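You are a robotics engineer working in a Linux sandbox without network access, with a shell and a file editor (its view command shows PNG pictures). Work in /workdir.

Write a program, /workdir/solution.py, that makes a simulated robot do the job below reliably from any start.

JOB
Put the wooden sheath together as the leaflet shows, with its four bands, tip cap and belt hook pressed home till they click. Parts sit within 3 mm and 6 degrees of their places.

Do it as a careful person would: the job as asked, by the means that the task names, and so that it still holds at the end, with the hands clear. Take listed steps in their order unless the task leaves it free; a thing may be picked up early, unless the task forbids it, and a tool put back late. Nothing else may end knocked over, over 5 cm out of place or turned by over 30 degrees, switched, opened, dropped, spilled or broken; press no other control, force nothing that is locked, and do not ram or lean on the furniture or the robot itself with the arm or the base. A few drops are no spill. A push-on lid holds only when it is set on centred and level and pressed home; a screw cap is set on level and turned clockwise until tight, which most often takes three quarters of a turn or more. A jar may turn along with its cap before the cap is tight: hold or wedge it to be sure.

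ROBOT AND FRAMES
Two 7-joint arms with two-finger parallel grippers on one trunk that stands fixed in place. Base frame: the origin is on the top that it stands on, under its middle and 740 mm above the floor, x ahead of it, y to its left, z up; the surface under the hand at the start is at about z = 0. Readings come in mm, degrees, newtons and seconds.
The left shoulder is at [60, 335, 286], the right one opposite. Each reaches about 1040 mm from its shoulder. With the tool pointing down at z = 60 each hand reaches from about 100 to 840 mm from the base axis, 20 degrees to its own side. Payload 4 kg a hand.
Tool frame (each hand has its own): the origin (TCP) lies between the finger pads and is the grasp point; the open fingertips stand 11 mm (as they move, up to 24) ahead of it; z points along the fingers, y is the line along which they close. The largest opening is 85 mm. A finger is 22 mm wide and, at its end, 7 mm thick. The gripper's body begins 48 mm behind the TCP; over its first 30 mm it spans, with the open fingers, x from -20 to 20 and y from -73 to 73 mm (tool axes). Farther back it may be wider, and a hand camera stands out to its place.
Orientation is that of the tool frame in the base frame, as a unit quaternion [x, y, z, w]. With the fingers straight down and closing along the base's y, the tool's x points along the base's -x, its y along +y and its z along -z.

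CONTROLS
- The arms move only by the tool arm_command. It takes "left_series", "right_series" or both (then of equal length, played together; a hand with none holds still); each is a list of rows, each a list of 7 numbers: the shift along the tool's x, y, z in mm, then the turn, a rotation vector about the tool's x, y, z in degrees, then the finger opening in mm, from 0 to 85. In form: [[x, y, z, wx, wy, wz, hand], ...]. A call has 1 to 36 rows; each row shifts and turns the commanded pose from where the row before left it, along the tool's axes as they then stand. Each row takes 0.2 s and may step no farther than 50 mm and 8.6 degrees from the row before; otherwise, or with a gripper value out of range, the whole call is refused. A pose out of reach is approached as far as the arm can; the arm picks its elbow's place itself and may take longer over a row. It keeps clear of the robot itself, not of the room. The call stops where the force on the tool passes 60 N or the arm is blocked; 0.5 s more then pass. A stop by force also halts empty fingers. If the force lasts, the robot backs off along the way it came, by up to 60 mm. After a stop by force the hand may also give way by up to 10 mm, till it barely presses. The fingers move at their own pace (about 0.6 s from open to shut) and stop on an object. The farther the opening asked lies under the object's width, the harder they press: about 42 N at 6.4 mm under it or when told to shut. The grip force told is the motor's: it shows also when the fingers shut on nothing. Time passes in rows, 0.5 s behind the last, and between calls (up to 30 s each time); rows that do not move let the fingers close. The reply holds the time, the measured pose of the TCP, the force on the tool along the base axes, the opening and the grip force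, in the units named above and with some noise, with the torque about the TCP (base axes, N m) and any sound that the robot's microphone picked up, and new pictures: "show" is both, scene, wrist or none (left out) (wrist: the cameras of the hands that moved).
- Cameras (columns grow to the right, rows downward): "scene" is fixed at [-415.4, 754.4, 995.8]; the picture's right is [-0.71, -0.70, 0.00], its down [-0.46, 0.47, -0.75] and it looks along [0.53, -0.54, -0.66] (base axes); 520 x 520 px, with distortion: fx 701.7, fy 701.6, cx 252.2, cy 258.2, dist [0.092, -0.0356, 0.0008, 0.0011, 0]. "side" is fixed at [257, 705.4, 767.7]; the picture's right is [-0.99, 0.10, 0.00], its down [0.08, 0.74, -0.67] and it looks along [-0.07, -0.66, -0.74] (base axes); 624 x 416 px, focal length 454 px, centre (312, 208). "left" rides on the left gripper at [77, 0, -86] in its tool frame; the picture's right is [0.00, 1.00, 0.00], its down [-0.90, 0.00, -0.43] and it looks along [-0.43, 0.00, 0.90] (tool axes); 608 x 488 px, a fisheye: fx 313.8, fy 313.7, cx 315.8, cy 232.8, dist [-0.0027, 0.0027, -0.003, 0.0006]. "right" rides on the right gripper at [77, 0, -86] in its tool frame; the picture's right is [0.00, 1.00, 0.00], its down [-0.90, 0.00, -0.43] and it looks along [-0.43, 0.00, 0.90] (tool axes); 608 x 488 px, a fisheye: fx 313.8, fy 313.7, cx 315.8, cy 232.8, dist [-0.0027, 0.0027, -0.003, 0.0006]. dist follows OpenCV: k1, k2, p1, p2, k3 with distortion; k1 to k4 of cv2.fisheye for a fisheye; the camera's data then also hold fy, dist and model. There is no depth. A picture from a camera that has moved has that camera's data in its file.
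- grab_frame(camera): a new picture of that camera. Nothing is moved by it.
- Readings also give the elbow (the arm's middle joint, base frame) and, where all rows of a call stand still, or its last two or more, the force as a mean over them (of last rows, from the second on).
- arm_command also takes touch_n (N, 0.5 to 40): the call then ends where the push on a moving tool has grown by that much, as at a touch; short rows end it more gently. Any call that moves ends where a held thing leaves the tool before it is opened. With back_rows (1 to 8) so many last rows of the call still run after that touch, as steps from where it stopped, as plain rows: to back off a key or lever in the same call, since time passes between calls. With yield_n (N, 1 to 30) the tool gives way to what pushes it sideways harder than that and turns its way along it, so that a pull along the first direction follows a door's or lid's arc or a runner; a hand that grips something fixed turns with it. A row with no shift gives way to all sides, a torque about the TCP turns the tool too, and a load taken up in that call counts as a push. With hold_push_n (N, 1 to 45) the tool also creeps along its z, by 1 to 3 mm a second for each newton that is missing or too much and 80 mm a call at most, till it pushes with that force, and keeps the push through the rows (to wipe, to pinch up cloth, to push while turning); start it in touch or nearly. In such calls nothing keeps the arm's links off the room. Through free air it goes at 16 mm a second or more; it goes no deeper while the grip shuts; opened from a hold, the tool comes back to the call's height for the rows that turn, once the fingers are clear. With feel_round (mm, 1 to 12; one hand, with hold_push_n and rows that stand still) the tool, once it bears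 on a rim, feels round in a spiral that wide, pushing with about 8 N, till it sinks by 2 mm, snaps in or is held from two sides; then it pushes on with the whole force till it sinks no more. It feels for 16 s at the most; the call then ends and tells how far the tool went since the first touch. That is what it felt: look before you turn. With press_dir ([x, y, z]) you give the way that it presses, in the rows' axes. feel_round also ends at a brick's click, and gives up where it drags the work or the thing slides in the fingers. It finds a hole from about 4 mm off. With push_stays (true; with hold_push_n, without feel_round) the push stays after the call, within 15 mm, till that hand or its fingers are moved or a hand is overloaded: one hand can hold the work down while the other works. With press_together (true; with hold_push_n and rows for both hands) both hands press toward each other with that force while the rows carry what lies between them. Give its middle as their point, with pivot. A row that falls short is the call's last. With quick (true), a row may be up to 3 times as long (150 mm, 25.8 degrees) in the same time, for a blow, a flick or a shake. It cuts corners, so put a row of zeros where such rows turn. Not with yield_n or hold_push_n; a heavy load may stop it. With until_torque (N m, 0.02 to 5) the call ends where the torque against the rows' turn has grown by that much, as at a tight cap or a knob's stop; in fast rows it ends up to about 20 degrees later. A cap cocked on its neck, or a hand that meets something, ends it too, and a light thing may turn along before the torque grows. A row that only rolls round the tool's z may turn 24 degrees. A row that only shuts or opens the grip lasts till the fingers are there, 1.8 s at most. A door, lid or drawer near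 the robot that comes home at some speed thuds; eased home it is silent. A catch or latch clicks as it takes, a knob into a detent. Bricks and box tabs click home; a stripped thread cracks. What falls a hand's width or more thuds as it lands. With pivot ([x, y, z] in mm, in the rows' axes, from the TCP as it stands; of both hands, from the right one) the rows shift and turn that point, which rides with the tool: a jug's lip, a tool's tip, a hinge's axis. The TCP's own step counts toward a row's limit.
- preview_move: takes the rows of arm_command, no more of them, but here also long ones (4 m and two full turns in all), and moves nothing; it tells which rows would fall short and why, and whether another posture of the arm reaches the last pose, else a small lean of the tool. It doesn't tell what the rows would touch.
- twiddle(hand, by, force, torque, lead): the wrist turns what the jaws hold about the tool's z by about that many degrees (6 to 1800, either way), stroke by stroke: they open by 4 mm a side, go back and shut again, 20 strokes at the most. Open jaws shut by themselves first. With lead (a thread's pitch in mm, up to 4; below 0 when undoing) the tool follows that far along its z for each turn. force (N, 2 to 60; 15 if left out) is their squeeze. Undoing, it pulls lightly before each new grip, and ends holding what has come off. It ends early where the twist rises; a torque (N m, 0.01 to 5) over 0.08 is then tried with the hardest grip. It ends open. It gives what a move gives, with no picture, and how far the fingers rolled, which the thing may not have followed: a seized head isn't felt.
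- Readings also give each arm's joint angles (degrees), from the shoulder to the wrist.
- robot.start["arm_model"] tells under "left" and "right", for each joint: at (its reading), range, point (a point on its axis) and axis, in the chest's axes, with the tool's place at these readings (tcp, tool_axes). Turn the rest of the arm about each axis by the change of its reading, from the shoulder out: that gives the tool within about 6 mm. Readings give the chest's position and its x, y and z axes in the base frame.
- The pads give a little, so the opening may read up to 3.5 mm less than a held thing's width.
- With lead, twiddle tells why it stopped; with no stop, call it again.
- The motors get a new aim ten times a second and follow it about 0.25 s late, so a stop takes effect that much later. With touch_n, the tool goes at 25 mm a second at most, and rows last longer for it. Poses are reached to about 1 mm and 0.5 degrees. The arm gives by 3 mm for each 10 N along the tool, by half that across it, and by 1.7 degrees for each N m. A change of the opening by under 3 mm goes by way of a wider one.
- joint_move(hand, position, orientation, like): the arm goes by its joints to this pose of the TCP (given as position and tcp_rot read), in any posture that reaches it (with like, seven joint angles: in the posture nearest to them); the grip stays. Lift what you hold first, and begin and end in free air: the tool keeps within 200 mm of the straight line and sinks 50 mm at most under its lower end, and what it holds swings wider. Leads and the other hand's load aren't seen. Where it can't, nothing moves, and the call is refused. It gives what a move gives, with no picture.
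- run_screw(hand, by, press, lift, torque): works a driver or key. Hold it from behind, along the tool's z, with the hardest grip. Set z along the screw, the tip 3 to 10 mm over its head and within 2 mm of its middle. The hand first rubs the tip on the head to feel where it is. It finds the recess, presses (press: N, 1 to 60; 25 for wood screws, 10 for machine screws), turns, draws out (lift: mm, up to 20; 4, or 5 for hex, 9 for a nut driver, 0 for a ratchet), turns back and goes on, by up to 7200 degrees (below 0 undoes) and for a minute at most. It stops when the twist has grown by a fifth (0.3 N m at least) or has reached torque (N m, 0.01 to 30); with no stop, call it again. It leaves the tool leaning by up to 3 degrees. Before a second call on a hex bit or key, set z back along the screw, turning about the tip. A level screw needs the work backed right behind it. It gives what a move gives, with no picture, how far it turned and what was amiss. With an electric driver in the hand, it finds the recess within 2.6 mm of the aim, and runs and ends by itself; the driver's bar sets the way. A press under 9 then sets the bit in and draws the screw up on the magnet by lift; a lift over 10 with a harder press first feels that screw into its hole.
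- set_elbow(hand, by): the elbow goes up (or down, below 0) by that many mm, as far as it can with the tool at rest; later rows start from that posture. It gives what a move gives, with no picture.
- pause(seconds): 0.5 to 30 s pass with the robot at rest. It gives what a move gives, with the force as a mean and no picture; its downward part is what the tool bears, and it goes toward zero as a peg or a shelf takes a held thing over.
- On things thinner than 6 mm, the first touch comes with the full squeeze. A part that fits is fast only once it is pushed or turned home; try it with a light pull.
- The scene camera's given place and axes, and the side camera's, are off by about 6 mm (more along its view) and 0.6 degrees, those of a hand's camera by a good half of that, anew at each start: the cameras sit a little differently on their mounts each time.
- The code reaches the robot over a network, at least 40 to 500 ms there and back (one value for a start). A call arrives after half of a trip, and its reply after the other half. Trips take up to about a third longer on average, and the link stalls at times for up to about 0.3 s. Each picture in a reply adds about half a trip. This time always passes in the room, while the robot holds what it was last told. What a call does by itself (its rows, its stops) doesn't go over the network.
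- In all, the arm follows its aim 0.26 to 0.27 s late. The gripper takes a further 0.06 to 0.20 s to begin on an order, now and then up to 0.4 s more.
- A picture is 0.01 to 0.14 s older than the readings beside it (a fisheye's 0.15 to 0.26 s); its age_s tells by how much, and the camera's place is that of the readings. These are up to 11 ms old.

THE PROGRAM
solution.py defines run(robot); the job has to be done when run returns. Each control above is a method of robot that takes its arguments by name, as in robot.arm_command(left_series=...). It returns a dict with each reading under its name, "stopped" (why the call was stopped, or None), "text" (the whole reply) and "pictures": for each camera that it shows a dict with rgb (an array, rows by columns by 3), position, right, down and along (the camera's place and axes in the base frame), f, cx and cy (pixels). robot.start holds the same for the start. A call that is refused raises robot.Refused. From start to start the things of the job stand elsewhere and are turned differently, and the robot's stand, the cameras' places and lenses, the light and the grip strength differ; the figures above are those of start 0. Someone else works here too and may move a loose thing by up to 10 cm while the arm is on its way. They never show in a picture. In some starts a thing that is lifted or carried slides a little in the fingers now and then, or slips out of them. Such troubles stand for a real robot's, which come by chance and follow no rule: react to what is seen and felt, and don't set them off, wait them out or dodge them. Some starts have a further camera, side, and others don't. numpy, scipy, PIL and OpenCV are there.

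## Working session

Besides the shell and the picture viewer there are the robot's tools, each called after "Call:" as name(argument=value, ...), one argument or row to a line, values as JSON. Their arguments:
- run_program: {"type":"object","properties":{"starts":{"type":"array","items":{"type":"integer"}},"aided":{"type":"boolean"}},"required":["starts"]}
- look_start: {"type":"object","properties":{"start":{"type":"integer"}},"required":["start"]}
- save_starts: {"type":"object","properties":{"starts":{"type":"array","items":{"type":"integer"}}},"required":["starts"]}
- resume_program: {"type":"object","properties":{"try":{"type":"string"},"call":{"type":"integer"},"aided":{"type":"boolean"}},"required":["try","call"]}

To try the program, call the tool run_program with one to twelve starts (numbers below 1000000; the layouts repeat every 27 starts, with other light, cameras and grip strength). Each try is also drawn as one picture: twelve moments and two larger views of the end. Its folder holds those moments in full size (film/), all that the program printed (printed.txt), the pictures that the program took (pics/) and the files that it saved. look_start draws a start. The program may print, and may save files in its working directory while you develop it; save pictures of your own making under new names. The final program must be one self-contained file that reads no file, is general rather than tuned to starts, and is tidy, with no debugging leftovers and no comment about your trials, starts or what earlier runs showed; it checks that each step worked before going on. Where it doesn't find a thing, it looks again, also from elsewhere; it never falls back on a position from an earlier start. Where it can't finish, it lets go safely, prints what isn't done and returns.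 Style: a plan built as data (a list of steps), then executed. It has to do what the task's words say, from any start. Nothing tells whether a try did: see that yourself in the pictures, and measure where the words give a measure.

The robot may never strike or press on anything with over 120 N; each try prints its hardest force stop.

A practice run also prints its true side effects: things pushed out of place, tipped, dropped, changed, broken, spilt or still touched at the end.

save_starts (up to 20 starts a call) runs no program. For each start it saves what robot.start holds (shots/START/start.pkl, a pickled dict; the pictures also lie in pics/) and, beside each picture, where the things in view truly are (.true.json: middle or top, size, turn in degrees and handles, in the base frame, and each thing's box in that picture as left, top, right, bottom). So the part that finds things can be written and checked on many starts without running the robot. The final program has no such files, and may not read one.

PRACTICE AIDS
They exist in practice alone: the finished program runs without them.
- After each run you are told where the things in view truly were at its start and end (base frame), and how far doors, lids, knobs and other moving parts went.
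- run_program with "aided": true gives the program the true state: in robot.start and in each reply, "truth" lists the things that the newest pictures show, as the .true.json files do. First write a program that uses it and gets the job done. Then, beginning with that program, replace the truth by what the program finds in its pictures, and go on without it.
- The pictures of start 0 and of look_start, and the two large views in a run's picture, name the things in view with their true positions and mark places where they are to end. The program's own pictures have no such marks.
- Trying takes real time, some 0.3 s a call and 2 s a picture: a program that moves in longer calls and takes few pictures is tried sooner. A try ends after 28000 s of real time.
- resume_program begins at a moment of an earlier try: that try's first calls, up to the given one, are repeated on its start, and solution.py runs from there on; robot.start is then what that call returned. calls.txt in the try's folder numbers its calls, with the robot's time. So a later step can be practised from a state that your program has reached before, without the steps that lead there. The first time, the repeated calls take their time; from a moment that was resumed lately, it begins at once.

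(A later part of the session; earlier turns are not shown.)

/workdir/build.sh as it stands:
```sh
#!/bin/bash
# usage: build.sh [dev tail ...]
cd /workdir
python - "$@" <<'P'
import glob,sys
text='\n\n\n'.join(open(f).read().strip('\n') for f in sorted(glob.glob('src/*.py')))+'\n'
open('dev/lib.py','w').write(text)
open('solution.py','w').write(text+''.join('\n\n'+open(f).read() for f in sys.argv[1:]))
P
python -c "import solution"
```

```bash
cd /workdir; ./build.sh dev/trace.py; cd dev; export OMP_NUM_THREADS=1; nproc; for s in 0 1 8 14; do (timeout 500 python kin.py 0 $s 2>&1 | tail -3 | cut -c1-200) & done; wait; cat trace.py
```

```text
1
1 1 OK  15s rows 2348 takes 4 1 1 6 1 1 1 1 2 1 worst 2.2 [] 
14 14 OK  25s rows 2606 takes 5 1 1 6 1 2 2 1 2 2 worst 5.9 [] 
0 0 OK  30s rows 2646 takes 6 1 1 7 1 2 2 2 2 1 worst 1.2 ['put peg 4 in: no way was found to move the peg'] 
8 8 OK  33s rows 2583 takes 4 1 1 6 2 2 2 2 2 1 worst 3.4 ['put the belt hook in: no way was found to move the belt hook', 'snatched True belt hook [  57. -117.   13.] [390.  -0.  13.]'] 
import pickle as _pk, time as _tm, os as _os, sys as _sys
from PIL import Image as _Im
np.set_printoptions(suppress=True, linewidth=200, precision=1, floatmode='fixed')
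_LOG = open('trace.txt', 'w'); _N = [0]; _V = [0]; _B = [None]; _FITS = []; _RESUME = None; _PICS = {}; _HEARD = []; _VIEWS = []
_T = [0]; _CAP = [16, 3400]
class _Stop(BaseException): pass
def _log(*a, **k): print(*a, file=_LOG, flush=True, **k)
class _Rec:
    def __init__(s, r): s.r = r; s.start = r.start; s.Refused = r.Refused; s.truth = None
    def __getattr__(s, n):
        f = getattr(s.r, n)
        def g(**kw):
            out = f(**kw); _N[0] += 1
            if n == 'arm_command':
                how = {k: v for k, v in kw.items() if 'series' not in k}
                extra = [l.replace('the force on the tool changed by as much as was asked', 'force').replace('stopped in ', '').split('; the commanded')[0][:200] for l in out['text'].split('\n') if not l.startswith(('left_', 'right_', 'chest', 'time', 'left joints', 'right joints')) and 'joints allow' not in l and 'head pan' not in l]
                for h in ('left', 'right'):
                    if h + '_series' in kw and (how or extra or _V[0]):
                        _log('     ', _N[0], h[0], np.array(out[h + '_position']), 'F', np.array(out.get(h + '_mean force', out[h + '_force'])), 'T', (100 * np.array(out[h + '_ft_torque'])).round().astype(int), 'w', out[h + '_gripper_width'], 'touch' * ('touch_n' in how), extra or '')
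            elif n == 'preview_move' and 'short' in out['text']: _log('      preview', re.sub(r'row \d+(, \d+)+|would fall short|\(1 is at the shoulder\)', '', out['text'])[:110].replace('\n', ' '), _B[0].hands[int('right_series' in kw)].reading('joint angles').round().astype(int))
            elif n == 'joint_move': _log('  JOINT MOVE', kw['hand'], _B[0].hands[int('right' == kw['hand'])].reading('joint angles'), '->', np.array(out[kw['hand'] + '_joint angles']), f'@{_N[0]}')
            if n == 'grab_frame': _PICS[id(out['pictures'][kw['camera']]['rgb'])] = _N[0]
            _HEARD.extend(f'{w.strip()}@{_N[0]}' for w in re.findall(r'heard:(.*)', out['text']))
            if out.get('truth'): s.truth = out['truth']
            return out
        return g
def _wrap(name, tell=lambda *a, **k: ''):
    f = globals()[name]
    def g(*a, **k):
        _log(f'  {name} @{_N[0]}', tell(*a, **k)); return f(*a, **k)
    globals()[name] = g
def _g(g): return f'{g.hand.name} lean {np.degrees(np.arcsin(-g.tool[2, 0])):.0f} w{g.hold.width:.0f} open {g.opening:.0f} cost {g.cost:.1f} at {g.tool[:3, 3]} yaw {to_stance(g.tool)[3]:.0f}'
_wrap('take', lambda b, t, g: t.shape.name + ' ' + _g(g)); _wrap('put_down', lambda b, g: _g(g)); _wrap('sink'); _wrap('nudge', lambda b, t: t.shape.name); _wrap('make_room'); _wrap('snatch', lambda b, t: t.shape.name); _wrap('let_go', lambda h, *a: f'{h.name} F {h.reading("force")}'); _wrap('free_hands'); _wrap('start_afresh'); _wrap('press_down'); _wrap('lay_down'); _wrap('take_off'); _wrap('clear_stand'); _wrap('move_away', lambda b, t, *a: t.shape.name); _wrap('find_perched'); _wrap('stow'); _wrap('follow_hunch'); _wrap('push_home'); _wrap('take_stock', lambda b, *a: [t.shape.name for t in missing(b.things)])
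_wrap('shove', lambda b, w, f: f'{f} from {place_on_sheath(b, w.load)}'); _wrap('slide_along', lambda b, w, x, z: f'{place_on_sheath(b, w.load)} -> {x} {z}')
_settle = Hand.settle
def _s(h, goal, *a, **k):
    n = _N[0]; _settle(h, goal, *a, **k); _log(f'      settle x{_N[0] - n}', h.tool[:3, 3] - goal[:3, 3], to_six(h.tool @ inverse(goal))[3:])
Hand.settle = _s
_push = push_home
def push_home(*a):
    _V[0] = 1
    try: return _push(*a)
    finally: _V[0] = 0
_fit = fit
def fit(shape, pose, views, *a, **k):
    out = _fit(shape, pose, views, *a, **k); who = _sys._getframe(1).f_code.co_name
    if who not in ('recognise', 'find_leaflet', '<listcomp>', '<genexpr>', 'perched_pose'):
        ax = k.get('axes', pose); d = ax[:3, :3].T @ (placed(out[0], shape.middle) - placed(pose, shape.middle)); r = ax[:3, :3].T @ to_six(out[0] @ inverse(pose))[3:]
        _log(f'    fit#{len(_FITS)} {who} {shape.name} support {out[1]:.2f} d', d, r, 'at', placed(out[0], shape.middle), f'{heading(out[0]):.2f}', end=' ')
        T = getattr(_B[0].rig.robot, 'truth', None)
        if T:
            t = min(T, key=lambda t: norm(np.array(t['centre']) - placed(out[0], shape.middle))); _log('T', np.array(t['centre']).astype(int), int(t['yaw']), t['tilt'], end='')
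        _log()
        _FITS.append(dict(who=who, shape=shape.name, before=pose, after=out[0], support=out[1], others=[(o.shape.name, o.pose) for o in k.get('others', ())], axes=ax,
                          views=[dict(id=id(v), rgb=v.rgb, focal=v.focal, centre=v.centre, fisheye=v.fisheye, bends=v.bends, pose=v.pose, tool=v.tool, opening=v.opening) for v in views[:2]]))
    return out
_recognise = recognise
def recognise(views, shape, near, floor, others, *a):
    out = _recognise(views, shape, near, floor, others, *a)
    if shape in (PEG, HOOK): _log(f'    recognise {shape.name} @{_N[0]}', near, f'{out[0]:.2f}', placed(out[1], shape.middle), f'yaw {heading(out[1]):.0f} up {out[1][2, 2]:.0f}')
    return out
_visit = visit
def visit(bench, views, spots, shapes, floor, count):
    out = _visit(bench, views, spots, shapes, floor, count)
    if len(shapes) > 1:
        for r in out: _log('    found', np.array([100 * s for s, _ in r]).round().astype(int), placed(r[0][1], shapes[0].middle))
    return out
_picture = Hand.picture
def _p(h):
    v = _picture(h); _VIEWS.append((_N[0], h.name, v.tool, v.opening, h.mount)); return v
Hand.picture = _p
_calibrate = calibrate
def calibrate(h, *a):
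    m = h.mount; g = _calibrate(h, *a); _log('    calibrate', h.name, len(a[0]), g, h.mount[:3, 3] - m[:3, 3], to_six(h.mount @ inverse(m))[3:] * 10); return g
_likeness = likeness
def likeness(view, shape, pose, *a):
    out = _likeness(view, shape, pose, *a); who = _sys._getframe(2).f_code.co_name
    if who == 'look_over' and shape is HOOK: _log(f'      likeness {shape.name} {out[0]:.2f}')
    return out
_look_over = look_over
def look_over(b):
    _look_over(b); _log('    home', [int(p.home) for p in b.brass], end=''); _log('    seats', np.array([p.seat[0, 3] - BRASS_SEATS[p.shape][0] for p in b.brass if p.carrier is b.body]))
_count_pegs = count_pegs
def count_pegs(b):
    _count_pegs(b); _log('    pegs', [p.carrier is b.body for p in b.pegs])
_SH = {s.name: s for s in (BACK, FRONT, SHEATH, PEG, CAP, HOOK, PLATE, LEAFLET, *BANDS)}
def _all(b): return [b.body, b.front, b.hook, *b.pegs, *b.brass, b.plate, b.leaflet]
def _save(b):
    A = _all(b)
    _pk.dump(dict(things=[(t.shape.name, t.seat, t.lost, t.home, A.index(t.carrier) if t.carrier in A else None, t in b.things) for t in A], mounts=[h.mount for h in b.hands], openings=[h.opening for h in b.hands], active=b.hands.index(b.active)), open(f'state_{_N[0]}.pkl', 'wb'))
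def _load(b, f):
    S = _pk.load(open(f, 'rb')); A = _all(b); _N[0] = int(f.split('_')[-1][:-4])
    for t, (n, seat, lost, home, c, _) in zip(A, S['things']): t.shape, t.seat, t.lost, t.home, t.clicked, t.carrier = _SH[n], seat, lost, home, home, None if c is None else A[c]
    b.things = [t for t, s in zip(A, S['things']) if s[-1]]; b.note_leaflet(b.leaflet.pose); b.rig.clicks = sum(t.home for t in A); b.stand_chosen = any(t.carrier is b.body for t in b.brass); b.surveyed = True; b.active = b.hands[S['active']]
    for h, m, o in zip(b.hands, S['mounts'], S['openings']): h.mount, h.opening = m, o
_make_plan = make_plan
def make_plan(bench):
    _B[0] = bench
    if _RESUME: _load(bench, _RESUME)
    plan = _make_plan(bench)
    for step in plan:
        def act(b, step=step, f=step.action):
            _log(f'== {step.name} @{_N[0]} t={b.rig.reply["time"]:.0f} cpu={_tm.process_time():.0f}')
            if b.surveyed: _save(b)
            try: f(b)
            except Exception as e:
                _log('  TROUBLE', e, f'@{_N[0]}'); _T[0] += 1
                if not isinstance(e, Trouble): import traceback; _log(traceback.format_exc()); _T[0] += 4
                if _T[0] > _CAP[0]: print(step.name, e, 'ABORT'); raise _Stop
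                raise
            if b.rig.reply["time"] > _CAP[1]: print(step.name, 'ABORT by time'); raise _Stop
        step.action = act
    return plan
_run = run
def run(robot):
    if _RESUME:
        robot.start.setdefault('pictures', {})
        if not all(h in robot.start['pictures'] for h in ('left', 'right')):
            for h in ('left', 'right'): robot.start['pictures'][h] = _pk.load(open('/workdir/shots/0/start.pkl', 'rb'))['pictures'][h]
    try: _run(_Rec(robot))
    except _Stop: pass
    finally:
        import cv2 as _c
        seen = {}
        for F in _FITS:
            for v in F['views']: v['rgb'] = seen.setdefault(id(v['rgb']), _c.imencode('.png', v['rgb'])[1])
        _pk.dump(_FITS, open('fits.pkl', 'wb')); _pk.dump((_VIEWS, {h.name: h.mount for h in _B[0].hands}), open('views.pkl', 'wb')); print('cpu', round(_tm.process_time()), 'heard', ' '.join(_HEARD))
_perched_pose = perched_pose
def perched_pose(sh, *a):
    s, p = _perched_pose(sh, *a)
    _log('    perched', sh.name, f'{s:.2f}', placed(p, sh.middle), Rotation.from_matrix(p[:3, :3]).as_euler('ZYX', degrees=True))
    return s, p
```

```bash
cd /workdir; cat src/70_handling.py src/75_joining.py
```

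```text
# ---------------------------------------------------------------- taking things up and putting them down

EASY_REACH = np.array([400.0, 0.0, 0.0])


@dataclass(eq=False)
class Grasp:
    """A hand with one of a thing's holds, where the thing has a certain pose."""
    hand: Hand
    hold: Hold
    pose: np.ndarray
    opening: float = WIDE_OPEN
    cost: float = 0.0

    @property
    def tool(self):
        return self.pose @ self.hold.pose


def grasp_costs(bench, room, hand, tools, width):
    """What it costs to have a hand at each tool pose, round something so wide, and how far to open it there."""
    costs, openings = np.full(len(tools), np.inf), np.full(len(tools), width + 16)
    able = np.flatnonzero((tools[:, 2, 2] < -0.48) & (np.abs(tools[:, 2, 1]) < 0.6))
    able = able[room.in_reach(hand.side, tools[able]) & room.in_reach(hand.side, shift(z=HOVER) @ tools[able])]
    effort = strain(hand.side, tools[able]) + 0.3 * (hand is not bench.active)
    marks = circle(60, 3) @ np.eye(2, 3)
    for other, tool, price in bench.setbacks:
        effort += price * (other is hand) * (norm(placed(tools[able], marks) - placed(tool, marks)).max(-1) < 25)
    for slack, price, if_close in ((16, 0.0, 3.0), (8, 1.0, 1.5)) if len(able) else ():
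        narrow, wide, body = room.hand_gaps(tools[able], width + slack, width)
        cost = np.where((narrow > 0.2) & (body > 2), effort + price + if_close * (wide < 0) + ramp(body, 20, 0), np.inf)
        better = cost < costs[able]
        costs[able[better]], openings[able[better]] = cost[better], width + slack
    return costs, openings


def grasp_table(bench, room, shape, poses, pairs=None):
    """The easiest grasp for each hand and hold (the rows) at each of some poses (the columns), with the other arm parked."""
    turned, table = np.array(poses)[:, None] @ np.array(shape.twins), []
    for hand, hold in pairs or itertools.product(bench.hands, HOLDS[shape]):
        tools = (turned @ hold.pose).reshape(-1, 4, 4)
        costs, openings = grasp_costs(bench, room, hand, tools, hold.width)
        across = np.isfinite(costs) & (hand.side * wrist_of(tools)[:, 1] < 0)
        if across.any():
            gaps = bench.parked_arms[hand.other].gap(hand.side, shift(z=HOVER) @ tools[across], hold.width + 16)
            costs[across] += np.where(gaps > 10, 2 * ramp(gaps, 50, 10), np.inf)
        costs, openings = costs.reshape(turned.shape[:2]), openings.reshape(turned.shape[:2])
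        table.append([Grasp(hand, hold, turned[i, j], openings[i, j], costs[i, j] + hold.cost / 2) for i, j in enumerate(costs.argmin(1))])
    return table


def costs_of(grasps):
    return np.vectorize(lambda grasp: grasp.cost, otypes=[float])(grasps)


def ends_at(bench, thing, goals):
    """For each hand and hold, the easiest grasp with which a thing can be left at one of some poses."""
    ends = [min(row, key=lambda grasp: grasp.cost) for row in grasp_table(bench, bench.room(thing), thing.shape, goals)]
    return [replace(end, cost=np.inf) if end.hold.rough else end for end in ends]


def ways_to_lie(shape):
    """A shape's steady rests, with each of its sides up that can be."""
    rests = []
    for rest in (rest @ shift(*shape.middle) @ look @ shift(*-shape.middle) for rest in shape.rests[:3] for look in shape.looks):
        if not any(np.allclose((rest @ twin)[2], other[2]) for twin in shape.twins for other in rests):
            rests.append(rest)
    return rests


def stations(room, shape, rests=None):
    """Poses on clear parts of the table's middle at which a thing may be put down for a while."""
    grid, poses = table_grid((420, 0), 240, 30).reshape(-1, 3), []
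    clear = cv2.distanceTransform((room.heights[0] == 0).astype(np.uint8), cv2.DIST_L2, 3)[tuple((grid[:, :2] - room.CORNER).astype(int).T)]
    worth = np.minimum(clear, 70) - 0.08 * norm(grid - (380, 0, 0)) - 1000 * (room.wall_gap(grid) < 150)
    for _ in range(5):
        spot = grid[worth.argmax()]
        worth -= 500 * (norm(grid - spot) < 110)
        poses += [shift(*spot) @ turn(z=yaw) @ rest for rest in rests or ways_to_lie(shape) for yaw in YAWS[::2]]
    poses = np.array(poses)
    return poses[room.gap(placed(poses, shape.skin)) > -0.5]


def plan_move(bench, thing, ends):
    """The grasp to take a thing with and the one to leave it with: one of its ends, or a station on the way there. None if there is no way."""
    room = bench.room(thing)
    for graze in (0, 2):
        takes = [row[0] for row in grasp_table(bench, bench.room(thing, graze), thing.shape, [thing.pose])]
        if np.isfinite(costs_of(takes).min()):
            break
    else:
        return None
    puts, values = list(ends), costs_of(ends)
    if (costs_of(takes) + values).min() > 7 and len(poses := stations(room, thing.shape)):
        table = grasp_table(bench, room, thing.shape, poses)
        costs = costs_of(table)
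        for _ in range(4):
            by_way_of = costs + (costs + values[:, None]).min(0) + 3
            for row in np.flatnonzero(by_way_of.min(1) < values):
                values[row], puts[row] = by_way_of[row].min(), table[row][by_way_of[row].argmin()]
    totals = costs_of(takes) + values
    return None if np.isinf(totals.min()) else (takes[totals.argmin()], puts[totals.argmin()])


def close_on(bench, hand, thing, hold):
    """Come down on a thing from over it and grip it."""
    tool = thing.pose @ hold.pose
    if hand.move(shift(z=16) @ tool, 10, touch_n=5) or hand.settle(shift(z=15) @ tool, 1.0) or hand.move(shift(z=1.5) @ tool, 5, touch_n=5):
        bench.setbacks.append((hand, tool, 5))
        raise Trouble(f"the fingers met something on their way to the {thing.shape.name}")
    hand.settle(tool, 0.7)
    hand.grip(0.0)
    if abs(hand.width - hold.width + 0.5) > 2.5:
        if not mix_up(bench, thing, hand.width - hold.width) and not thing.carrier:
            thing.lose()
        raise Trouble(f"the fingers hold {hand.width:.0f} mm of the {thing.shape.name}, not {hold.width:.0f}")


def mix_up(bench, thing, excess):
    """A band that is a size or two off in the fingers is another of the bands; tells whether the two were swapped."""
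    size = BANDS.index(thing.shape) - round(excess / 5) if thing.shape in BANDS else -1
    if not 0 <= size < len(BANDS) or thing.carrier or (other := bench.brass[size]).carrier or other is thing:
        return False
    thing.seat, thing.lost, other.seat, other.lost = other.seat, other.lost, thing.seat, thing.lost
    return True


def take(bench, thing, grasp):
    """Look at a thing from close over it and grip it; the fingers centre it."""
    hand, thing.pose = grasp.hand, grasp.pose
    hand.opening = grasp.opening
    bench.hover(hand, grasp.tool)
    thing.misses += 1
    confirm(bench, thing, hand.picture(), lengthwise=thing.shape is not SHEATH)
    moved = norm(thing.middle - placed(grasp.pose, thing.shape.middle))
    if moved > 10:
        raise Trouble(f"the {thing.shape.name} has shifted")
    if moved > 2:
        hand.move(shift(z=HOVER) @ thing.pose @ grasp.hold.pose)
    close_on(bench, hand, thing, grasp.hold)
    thing.ride(hand)
    thing.seat = from_six(to_six(thing.seat @ grasp.hold.pose) * (1, 0, 1, 0, 1, 0)) @ inverse(grasp.hold.pose)
    hand.load, hand.gripped, hand.grasp, thing.misses = thing, hand.width, grasp, 0


def lift(hand, by):
    if hand.rise(min(by, 6.0), 3) or hand.rise(by - 6, 12, still=1) or not hand.has_load():
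        raise Trouble(f"the {hand.load.shape.name} did not come up")


def look_in_hand(bench, hand, views):
    """Find how a thing sits in the fingers.

    A far slide is hard to measure: the front's is believed only where it fits clearly better, and the cap is rather taken anew.
    """
    thing = hand.load
    others = [other for other in bench.known() if other.carrier and other is not thing]
    pose, support = fit(thing.shape, thing.pose, views, (0.5, 0.03, 0.1, 0.03, 1.0, 0.1), others=others, axes=hand.tool)
    if thing.shape is FRONT:
        slid = fit(thing.shape, thing.pose, views, (3, 0.2, 3, 0.2, 4, 0.2), (8, 5, 3, 2, 2), others, hand.tool)
        pose, support = slid if slid[1] > support + 0.08 else (pose, support)
    least = {PEG: 0, CAP: 0.33}.get(thing.shape, 0.25)
    if not hand.has_load() or support < least or (thing.shape is CAP and norm(placed(pose, CAP.middle) - thing.middle) > 1.8):
        raise Trouble(f"the {thing.shape.name} does not sit in the fingers as it should")
    if support > 0.3:
        thing.pose = pose


def let_go(hand, opening, carrier=None):
    """Open the fingers by degrees, so that the thing gets no jolt."""
    steps = hand.width + np.array([-3.1, 0, 3.1])
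    hand.grip(*steps[steps > 3.1], max(opening, hand.width + 6.2))
    thing, hand.load = hand.load, None
    thing.ride(carrier)


def put_down(bench, grasp):
    hand, thing, pose = grasp.hand, grasp.hand.load, grasp.pose.copy()
    if thing is bench.body:
        pose[2, 3] = rest_height(bench, thing)
    tool = pose @ inverse(thing.seat)
    bench.hover(hand, tool)
    if not hand.move(shift(z=4) @ tool, 10, touch_n=4):
        hand.settle(shift(z=3.5) @ tool, 1.0)
        hand.move(shift(z=-1 if thing is bench.body else -0.3) @ tool, 0.7, touch_n=6 if thing.shape.colour == "wood" else 2)
    if not hand.has_load() or hand.tool[2, 3] > tool[2, 3] + 8:
        bench.setbacks += [(each, tool, 5) for each in bench.hands]
        raise Trouble(f"the {thing.shape.name} did not get down to the table")
    let_go(hand, grasp.opening)
    thing.pose = pose
    hand.rise(HOVER, 12)


def fetch(bench, thing, ends):
    """Get a thing into a hand, held as one of its ends needs, which is given; on the way it may be put down and taken anew."""
    for _ in range(12):
        if (thing.misses > 2 and thing is not bench.body) or not (move := plan_move(bench, thing, ends)):
            break
        first, last = move
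        try:
            take(bench, thing, first)
        except NoWay:
            continue
        lift(first.hand, HOVER)
        if last in ends:
            return last
        put_down(bench, last)
    bench.blocked = thing
    raise Trouble(f"no way was found to move the {thing.shape.name}")


def carry(bench, thing, goals):
    put_down(bench, fetch(bench, thing, ends_at(bench, thing, goals)))


def stow(bench, hand, rests=None):
    """Put the held thing down on a clear part of the table."""
    room, shape = bench.room(hand.load), hand.load.shape
    grasps = grasp_table(bench, room, shape, stations(room, shape, rests), [(hand, hand.grasp.hold)])[0]
    put_down(bench, min(grasps, key=lambda grasp: grasp.cost))


def gap_to(thing, points):
    return norm(placed(thing.pose, thing.shape.skin)[:, None] - points).min()


def rest_of(thing):
    """A thing's pose if it lay as it does now, but on the table at the origin."""
    return shift(*-thing.middle[:2], -placed(thing.pose, thing.shape.points)[:, 2].min()) @ thing.pose


def move_away(bench, thing, points, distance):
    """Carry a thing to the nearest free place that is this far from some points; tells whether there was a way."""
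    room, steps, skin = bench.room(thing), table_grid((0, 0), 180, 15).reshape(-1, 3), thinned(thing.shape.skin, 8)
    spot, rest = thing.middle[:2], rest_of(thing)
    poses = np.array([shift(*step[:2] + spot) @ turn(z=yaw) @ rest for step in steps for yaw in (0, -20, 20)])
    skins = placed(poses, skin)
    free = (room.gap(skins) > -0.5) & (room.wall_gap(skins).min(1) > 100) & (cKDTree(points).query(skins)[0].min(1) > distance)
    effort = norm(skins - placed(thing.pose, skin)).max(1) + 0.6 * norm(skins.mean(1) - EASY_REACH)
    goals = poses[free][np.argsort(effort[free])[:12]]
    if not len(goals) or not plan_move(bench, thing, ends_at(bench, thing, goals)):
        return False
    carry(bench, thing, goals)
    return True


def clear_round(bench, thing):
    """Move the nearest thing that can be moved away from another; tells whether there was one."""
    spot = thing.middle[None]
    near = [other for other in bench.loose() if other is not thing and gap_to(other, spot) < (70 if thing.misses <= 2 else 30)]
    for other in sorted(near, key=lambda other: gap_to(other, spot)):
        place = placed(other.pose, other.shape.skin)
        if move_away(bench, other, spot, max(gap_to(other, spot) + 25, 50)):
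            if other.shape is SHEATH:       # which may have to go back there to be worked on
                move_away(bench, thing, place, 80)
            return True
    return False


def snatch(bench, thing):
    """Grip a small thing askew, as an arm best can, and put it down in easy reach; tells whether there was a way."""
    points, holds = placed(thing.pose, thing.shape.points), []
    yaws = YAWS[:1] if thing.shape is PEG and abs(thing.pose[2, 2]) > 0.9 else YAWS
    for yaw, lean, depth in itertools.product(yaws, (0, 30, -30, -45, -52, -60), (6, 2)):
        width = np.ptp(points @ turn(z=yaw)[:3, 1])
        tool = shift(*thing.middle[:2]) @ turn(z=yaw) @ centred(lean * depth / 60, max(thing.middle[2] - depth, 0.6), 0, lean, width)
        holds.append(Hold(inverse(thing.pose) @ tool, width, width / 5 + 6 - depth))
    grasps = grasp_table(bench, bench.room(thing), thing.shape, [thing.pose], itertools.product(bench.hands, holds))
    grasp = min((row[0] for row in grasps), key=lambda grasp: grasp.cost)
    if np.isinf(grasp.cost):
        return False
    hand, thing.pose = grasp.hand, grasp.pose
    hand.opening, rest = grasp.opening, rest_of(thing)
    bench.hover(hand, grasp.tool)
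    hand.move(grasp.tool, 5, touch_n=5)
    hand.grip(0.0)
    thing.ride(hand)
    hand.load, hand.gripped, hand.grasp = thing, HOLDS[PEG][0].width, grasp      # whatever is as wide as a peg counts as held
    lift(hand, HOVER)
    stow(bench, hand, [rest])
    thing.lose()
    return True


def nudge(bench, thing):
    """Push a thing a little way toward free room with the shut fingers, so that it comes to lie anew; tells whether there was a way."""
    points, options = placed(thing.pose, thing.shape.skin), []
    rooms, low, high = [bench.room()] + [bench.room(thing)] * 3, points[:, 2].min(), points[:, 2].max()
    pushers = np.array([centred(0, max(0.6 * high + 0.4 * low - 2, 1.5), yaw, lean, 0) for yaw in YAWS[::2] for lean in (0, -30, 30, -55)])
    for way, hand in itertools.product(circle(1) @ np.eye(2, 3), bench.hands):
        far = norm(thing.middle + 35 * way - EASY_REACH)
        if rooms[1].gap(points + 35 * way, wide=False) > -1 and far < max(norm(thing.middle - EASY_REACH) + 5, 450):
            starts = shift(*thing.middle * (1, 1, 0) - (((thing.middle - points) @ way).max() + 20) * way) @ pushers
            costs = np.max([grasp_costs(bench, room, hand, shift(*15 * k * way) @ starts, 0)[0] for k, room in enumerate(rooms)], 0)
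            costs += 2 * (1 + starts[:, 2, 2]) + far / 20 + (rooms[1].gap(points + 50 * way) < -1)
            options.append((costs.min(), hand, starts[costs.argmin()], way))
    cost, hand, start, way = min(options, key=lambda option: option[0], default=(np.inf,) * 4)
    if np.isinf(cost):
        return False
    hand.opening = 0.0
    bench.hover(hand, start)
    if not hand.move(start, 8, touch_n=4):
        hand.move(shift(*45 * way) @ start, 5, touch_n=8)
    hand.rise(HOVER, 12)
    thing.lose()
    return True


def make_room(bench):
    """Help the fingers get at a thing; each time, another remedy is tried first."""
    thing = bench.blocked
    remedies = [clear_round] + [snatch] * (thing.shape.colour != "wood") + [nudge] * (thing is not bench.body)
    try:
        for _ in remedies:
            thing.remedies += 1
            if remedies[(thing.remedies - 1) % len(remedies)](bench, thing):
                return
    finally:
        thing.misses = 0
# ---------------------------------------------------------------- pegs, front and hook: what goes in from above

PEG_SEATS = [shift(x, y, 12) for x, y in HOLES]
FRONT_SEAT = shift(z=BACK_HEIGHT)
HOOK_SEAT = shift(SLOT_X, 0, BACK_HEIGHT + SLOT_Z)


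def sink(bench, hand, seat, depth, force):
    """Lower the held part into its seat on the body; where it lands on a rim, try a little aside, and at last feel round."""
    tool, clicks = bench.body.pose @ seat @ inverse(hand.load.seat), bench.rig.clicks

    def is_in():
        if not hand.has_load():
            raise Trouble(f"the {hand.load.shape.name} slipped out of the fingers")
        return bench.rig.clicks > clicks or hand.tool[2, 3] - tool[2, 3] < 2.5

    if hand.move(shift(z=depth + 4) @ tool, 8, touch_n=4):
        raise Trouble(f"the {hand.load.shape.name} met something over its place")
    for aside in [(0, 0), *circle(1.0, 5)[[0, 2, 4, 1, 3]], (0, 0)]:
        hand.rise(max(tool[2, 3] + depth + 2 - hand.tool[2, 3], 0), 2)
        hand.settle(shift(*aside, depth + 2) @ tool, 0.35)
        hand.rise(-depth - 3, 1.5, touch_n=force / 2)
        if is_in():
            return
    down = [float(value) for value in -hand.tool[2, :3]]
    bench.rig.play({hand: hand.tool[None]}, still=2, hold_push_n=force, feel_round=4, press_dir=down)
    if not is_in():
        hand.rise(depth + 6, 5)
        raise Trouble(f"the {hand.load.shape.name} did not go in")


def bring_over(bench, thing, seats, aside=0.0):
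    """Fetch a part, bring it over the easiest of some seats and look at it and the body from there; gives grasp and seat."""
    locate(bench, bench.body, thing)
    end = fetch(bench, thing, ends_at(bench, thing, [bench.body.pose @ seat for seat in seats]))
    on_body = inverse(bench.body.pose) @ end.pose
    tools = [bench.body.pose @ shift(y=side * aside) @ on_body @ inverse(thing.seat) for side in (1, -1)]
    if not aside or not bench.go(end.hand, shift(z=HOVER) @ tools[1]):
        bench.hover(end.hand, tools[0])
    view = end.hand.picture()
    look_in_hand(bench, end.hand, [view])
    confirm(bench, bench.body, view)
    return end, on_body


def pick_up(bench, thing):
    """Take a thing up in whichever way; gives the hand."""
    return fetch(bench, thing, [Grasp(hand, hold, thing.pose) for hand, hold in itertools.product(bench.hands, HOLDS[thing.shape])]).hand


def level_front(bench):
    """Find the front; if it has fallen onto something, which most likely is the back, lay it aside."""
    body, front = bench.body, bench.front
    if front.lost:
        body.lose()
        locate(bench, front)
    if not lies_flat(front):
        beneath = shift(*front.pose[:2, 3]) @ turn(z=heading(front.pose))
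        hand = pick_up(bench, front)
        body.pose = beneath if body.lost else body.pose
        stow(bench, hand)
        body.lose()


def level_body(bench):
    """Find the back or sheath; if it has fallen onto something, lay it aside and see what has become of that."""
    locate(bench, bench.body)
    if not lies_flat(bench.body):
        stow(bench, pick_up(bench, bench.body))
        start_afresh(bench)


def free_holes(bench):
    taken = [peg.seat[:3, 3] for peg in bench.pegs if peg.carrier is bench.body]
    return [seat for seat in PEG_SEATS if all(norm(seat[:3, 3] - place) > 5 for place in taken)]


def count_pegs(bench):
    """Look slantwise at the back, so that a peg's upper half shows beside its hole, and note which holes have one."""
    view, body = look_at_body(bench, 30, next(bench.glances)), bench.body
    for seat in PEG_SEATS:
        pose = body.pose @ seat
        support = max(fit(PEG_TOP, pose @ turn(*lean), [view], reaches=(3, 2))[1] for lean in [(0, 0), *circle(10, 6)])
        there = [peg for peg in bench.pegs if not peg.lost and norm(peg.middle - pose[:3, 3]) < 4]
        if there and support < 0.73 and view.shows(placed(pose, PEG_TOP.points)).all():
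            there[0].lose()
        elif not there and support > 0.8 and (lost := missing(bench.pegs)):
            lost[0].carrier, lost[0].seat, lost[0].lost = body, seat, False


def set_peg(bench):
    """Put one more peg in: first those that stand about on the back, last those that lie or have to be looked for."""
    peg = min((peg for peg in bench.pegs if peg.carrier is not bench.body), key=lambda peg: (peg.lost, peg.lost or -peg.middle[2]))
    if peg.lost:
        count_pegs(bench)
    if peg.carrier is bench.body:
        return
    end, seat = bring_over(bench, peg, free_holes(bench))
    sink(bench, end.hand, seat, 7, 8)
    let_go(end.hand, end.opening, bench.body)
    peg.seat = seat
    end.hand.rise(HOVER, 12)


def set_front(bench):
    count_pegs(bench)
    if free_holes(bench):
        raise Trouble("a peg does not stand in its hole")
    end, seat = bring_over(bench, bench.front, [FRONT_SEAT], aside=65)
    end.hand.move(shift(z=HOVER) @ bench.body.pose @ seat @ inverse(bench.front.seat), 15)
    sink(bench, end.hand, seat, 9, 8)
    let_go(end.hand, end.opening, bench.body)
    end.hand.rise(HOVER, 12)
    bench.body.shape, bench.stand_chosen = SHEATH, False
    bench.things = [thing for thing in bench.things if thing.carrier is not bench.body]
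    confirm(bench, bench.body, end.hand.picture())


def press_down(hand, force):
    """Press down gently with up to this force and ease off again."""
    hand.rise(-12, 0.7, touch_n=force)
    hand.rise(max(hand.reading("force")[2], 0) / 3, 0.7)


def set_hook(bench):
    if bench.hook.lost:
        look_over(bench)
    if bench.hook.carrier is bench.body:
        return
    end, seat = bring_over(bench, bench.hook, [HOOK_SEAT])
    hand, hook, clicks = end.hand, bench.hook, bench.rig.clicks
    sink(bench, hand, seat, 9, 8)
    if bench.rig.clicks == clicks:
        press_down(hand, 10)
    let_go(hand, end.opening, bench.body)
    hook.seat = seat
    hand.rise(HOVER, 12)
    hook.clicked = hook.home = bench.hears_fast(hook, clicks)


def press_hook(bench):
    """Press on the hook's back with the shut fingers."""
    look_over(bench)
    hook, room, clicks = bench.hook, bench.room(), bench.rig.clicks
    if hook.carrier is not bench.body:
        return
    tools = np.array([grip_pose(placed(hook.pose, (0, 0, 19)), yaw, lean, 0) for yaw in YAWS for lean in (0, -15, 15)])
    costs = np.array([grasp_costs(bench, room, hand, tools, 0)[0] + 3 * (1 + tools[:, 2, 2]) for hand in bench.hands])
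    side, i = np.unravel_index(costs.argmin(), costs.shape)
    hand = bench.hands[side]
    hand.opening = 0.0
    bench.hover(hand, tools[i])
    confirm(bench, bench.body, hand.picture())
    hand.settle(shift(z=2) @ tools[i], 0.7, 10)
    if not bench.hears_fast(hook, clicks):
        press_down(hand, 12 if hook.clicked else 20)
    hand.rise(HOVER, 12)
    hook.clicked = hook.home = hook.clicked or bench.hears_fast(hook, clicks)
    if not hook.home:
        hook.ride(None)
        raise Trouble("the belt hook did not click home")
```

```bash
cd /workdir; cp -r src dev/src_041
```

```text
(no output)
```

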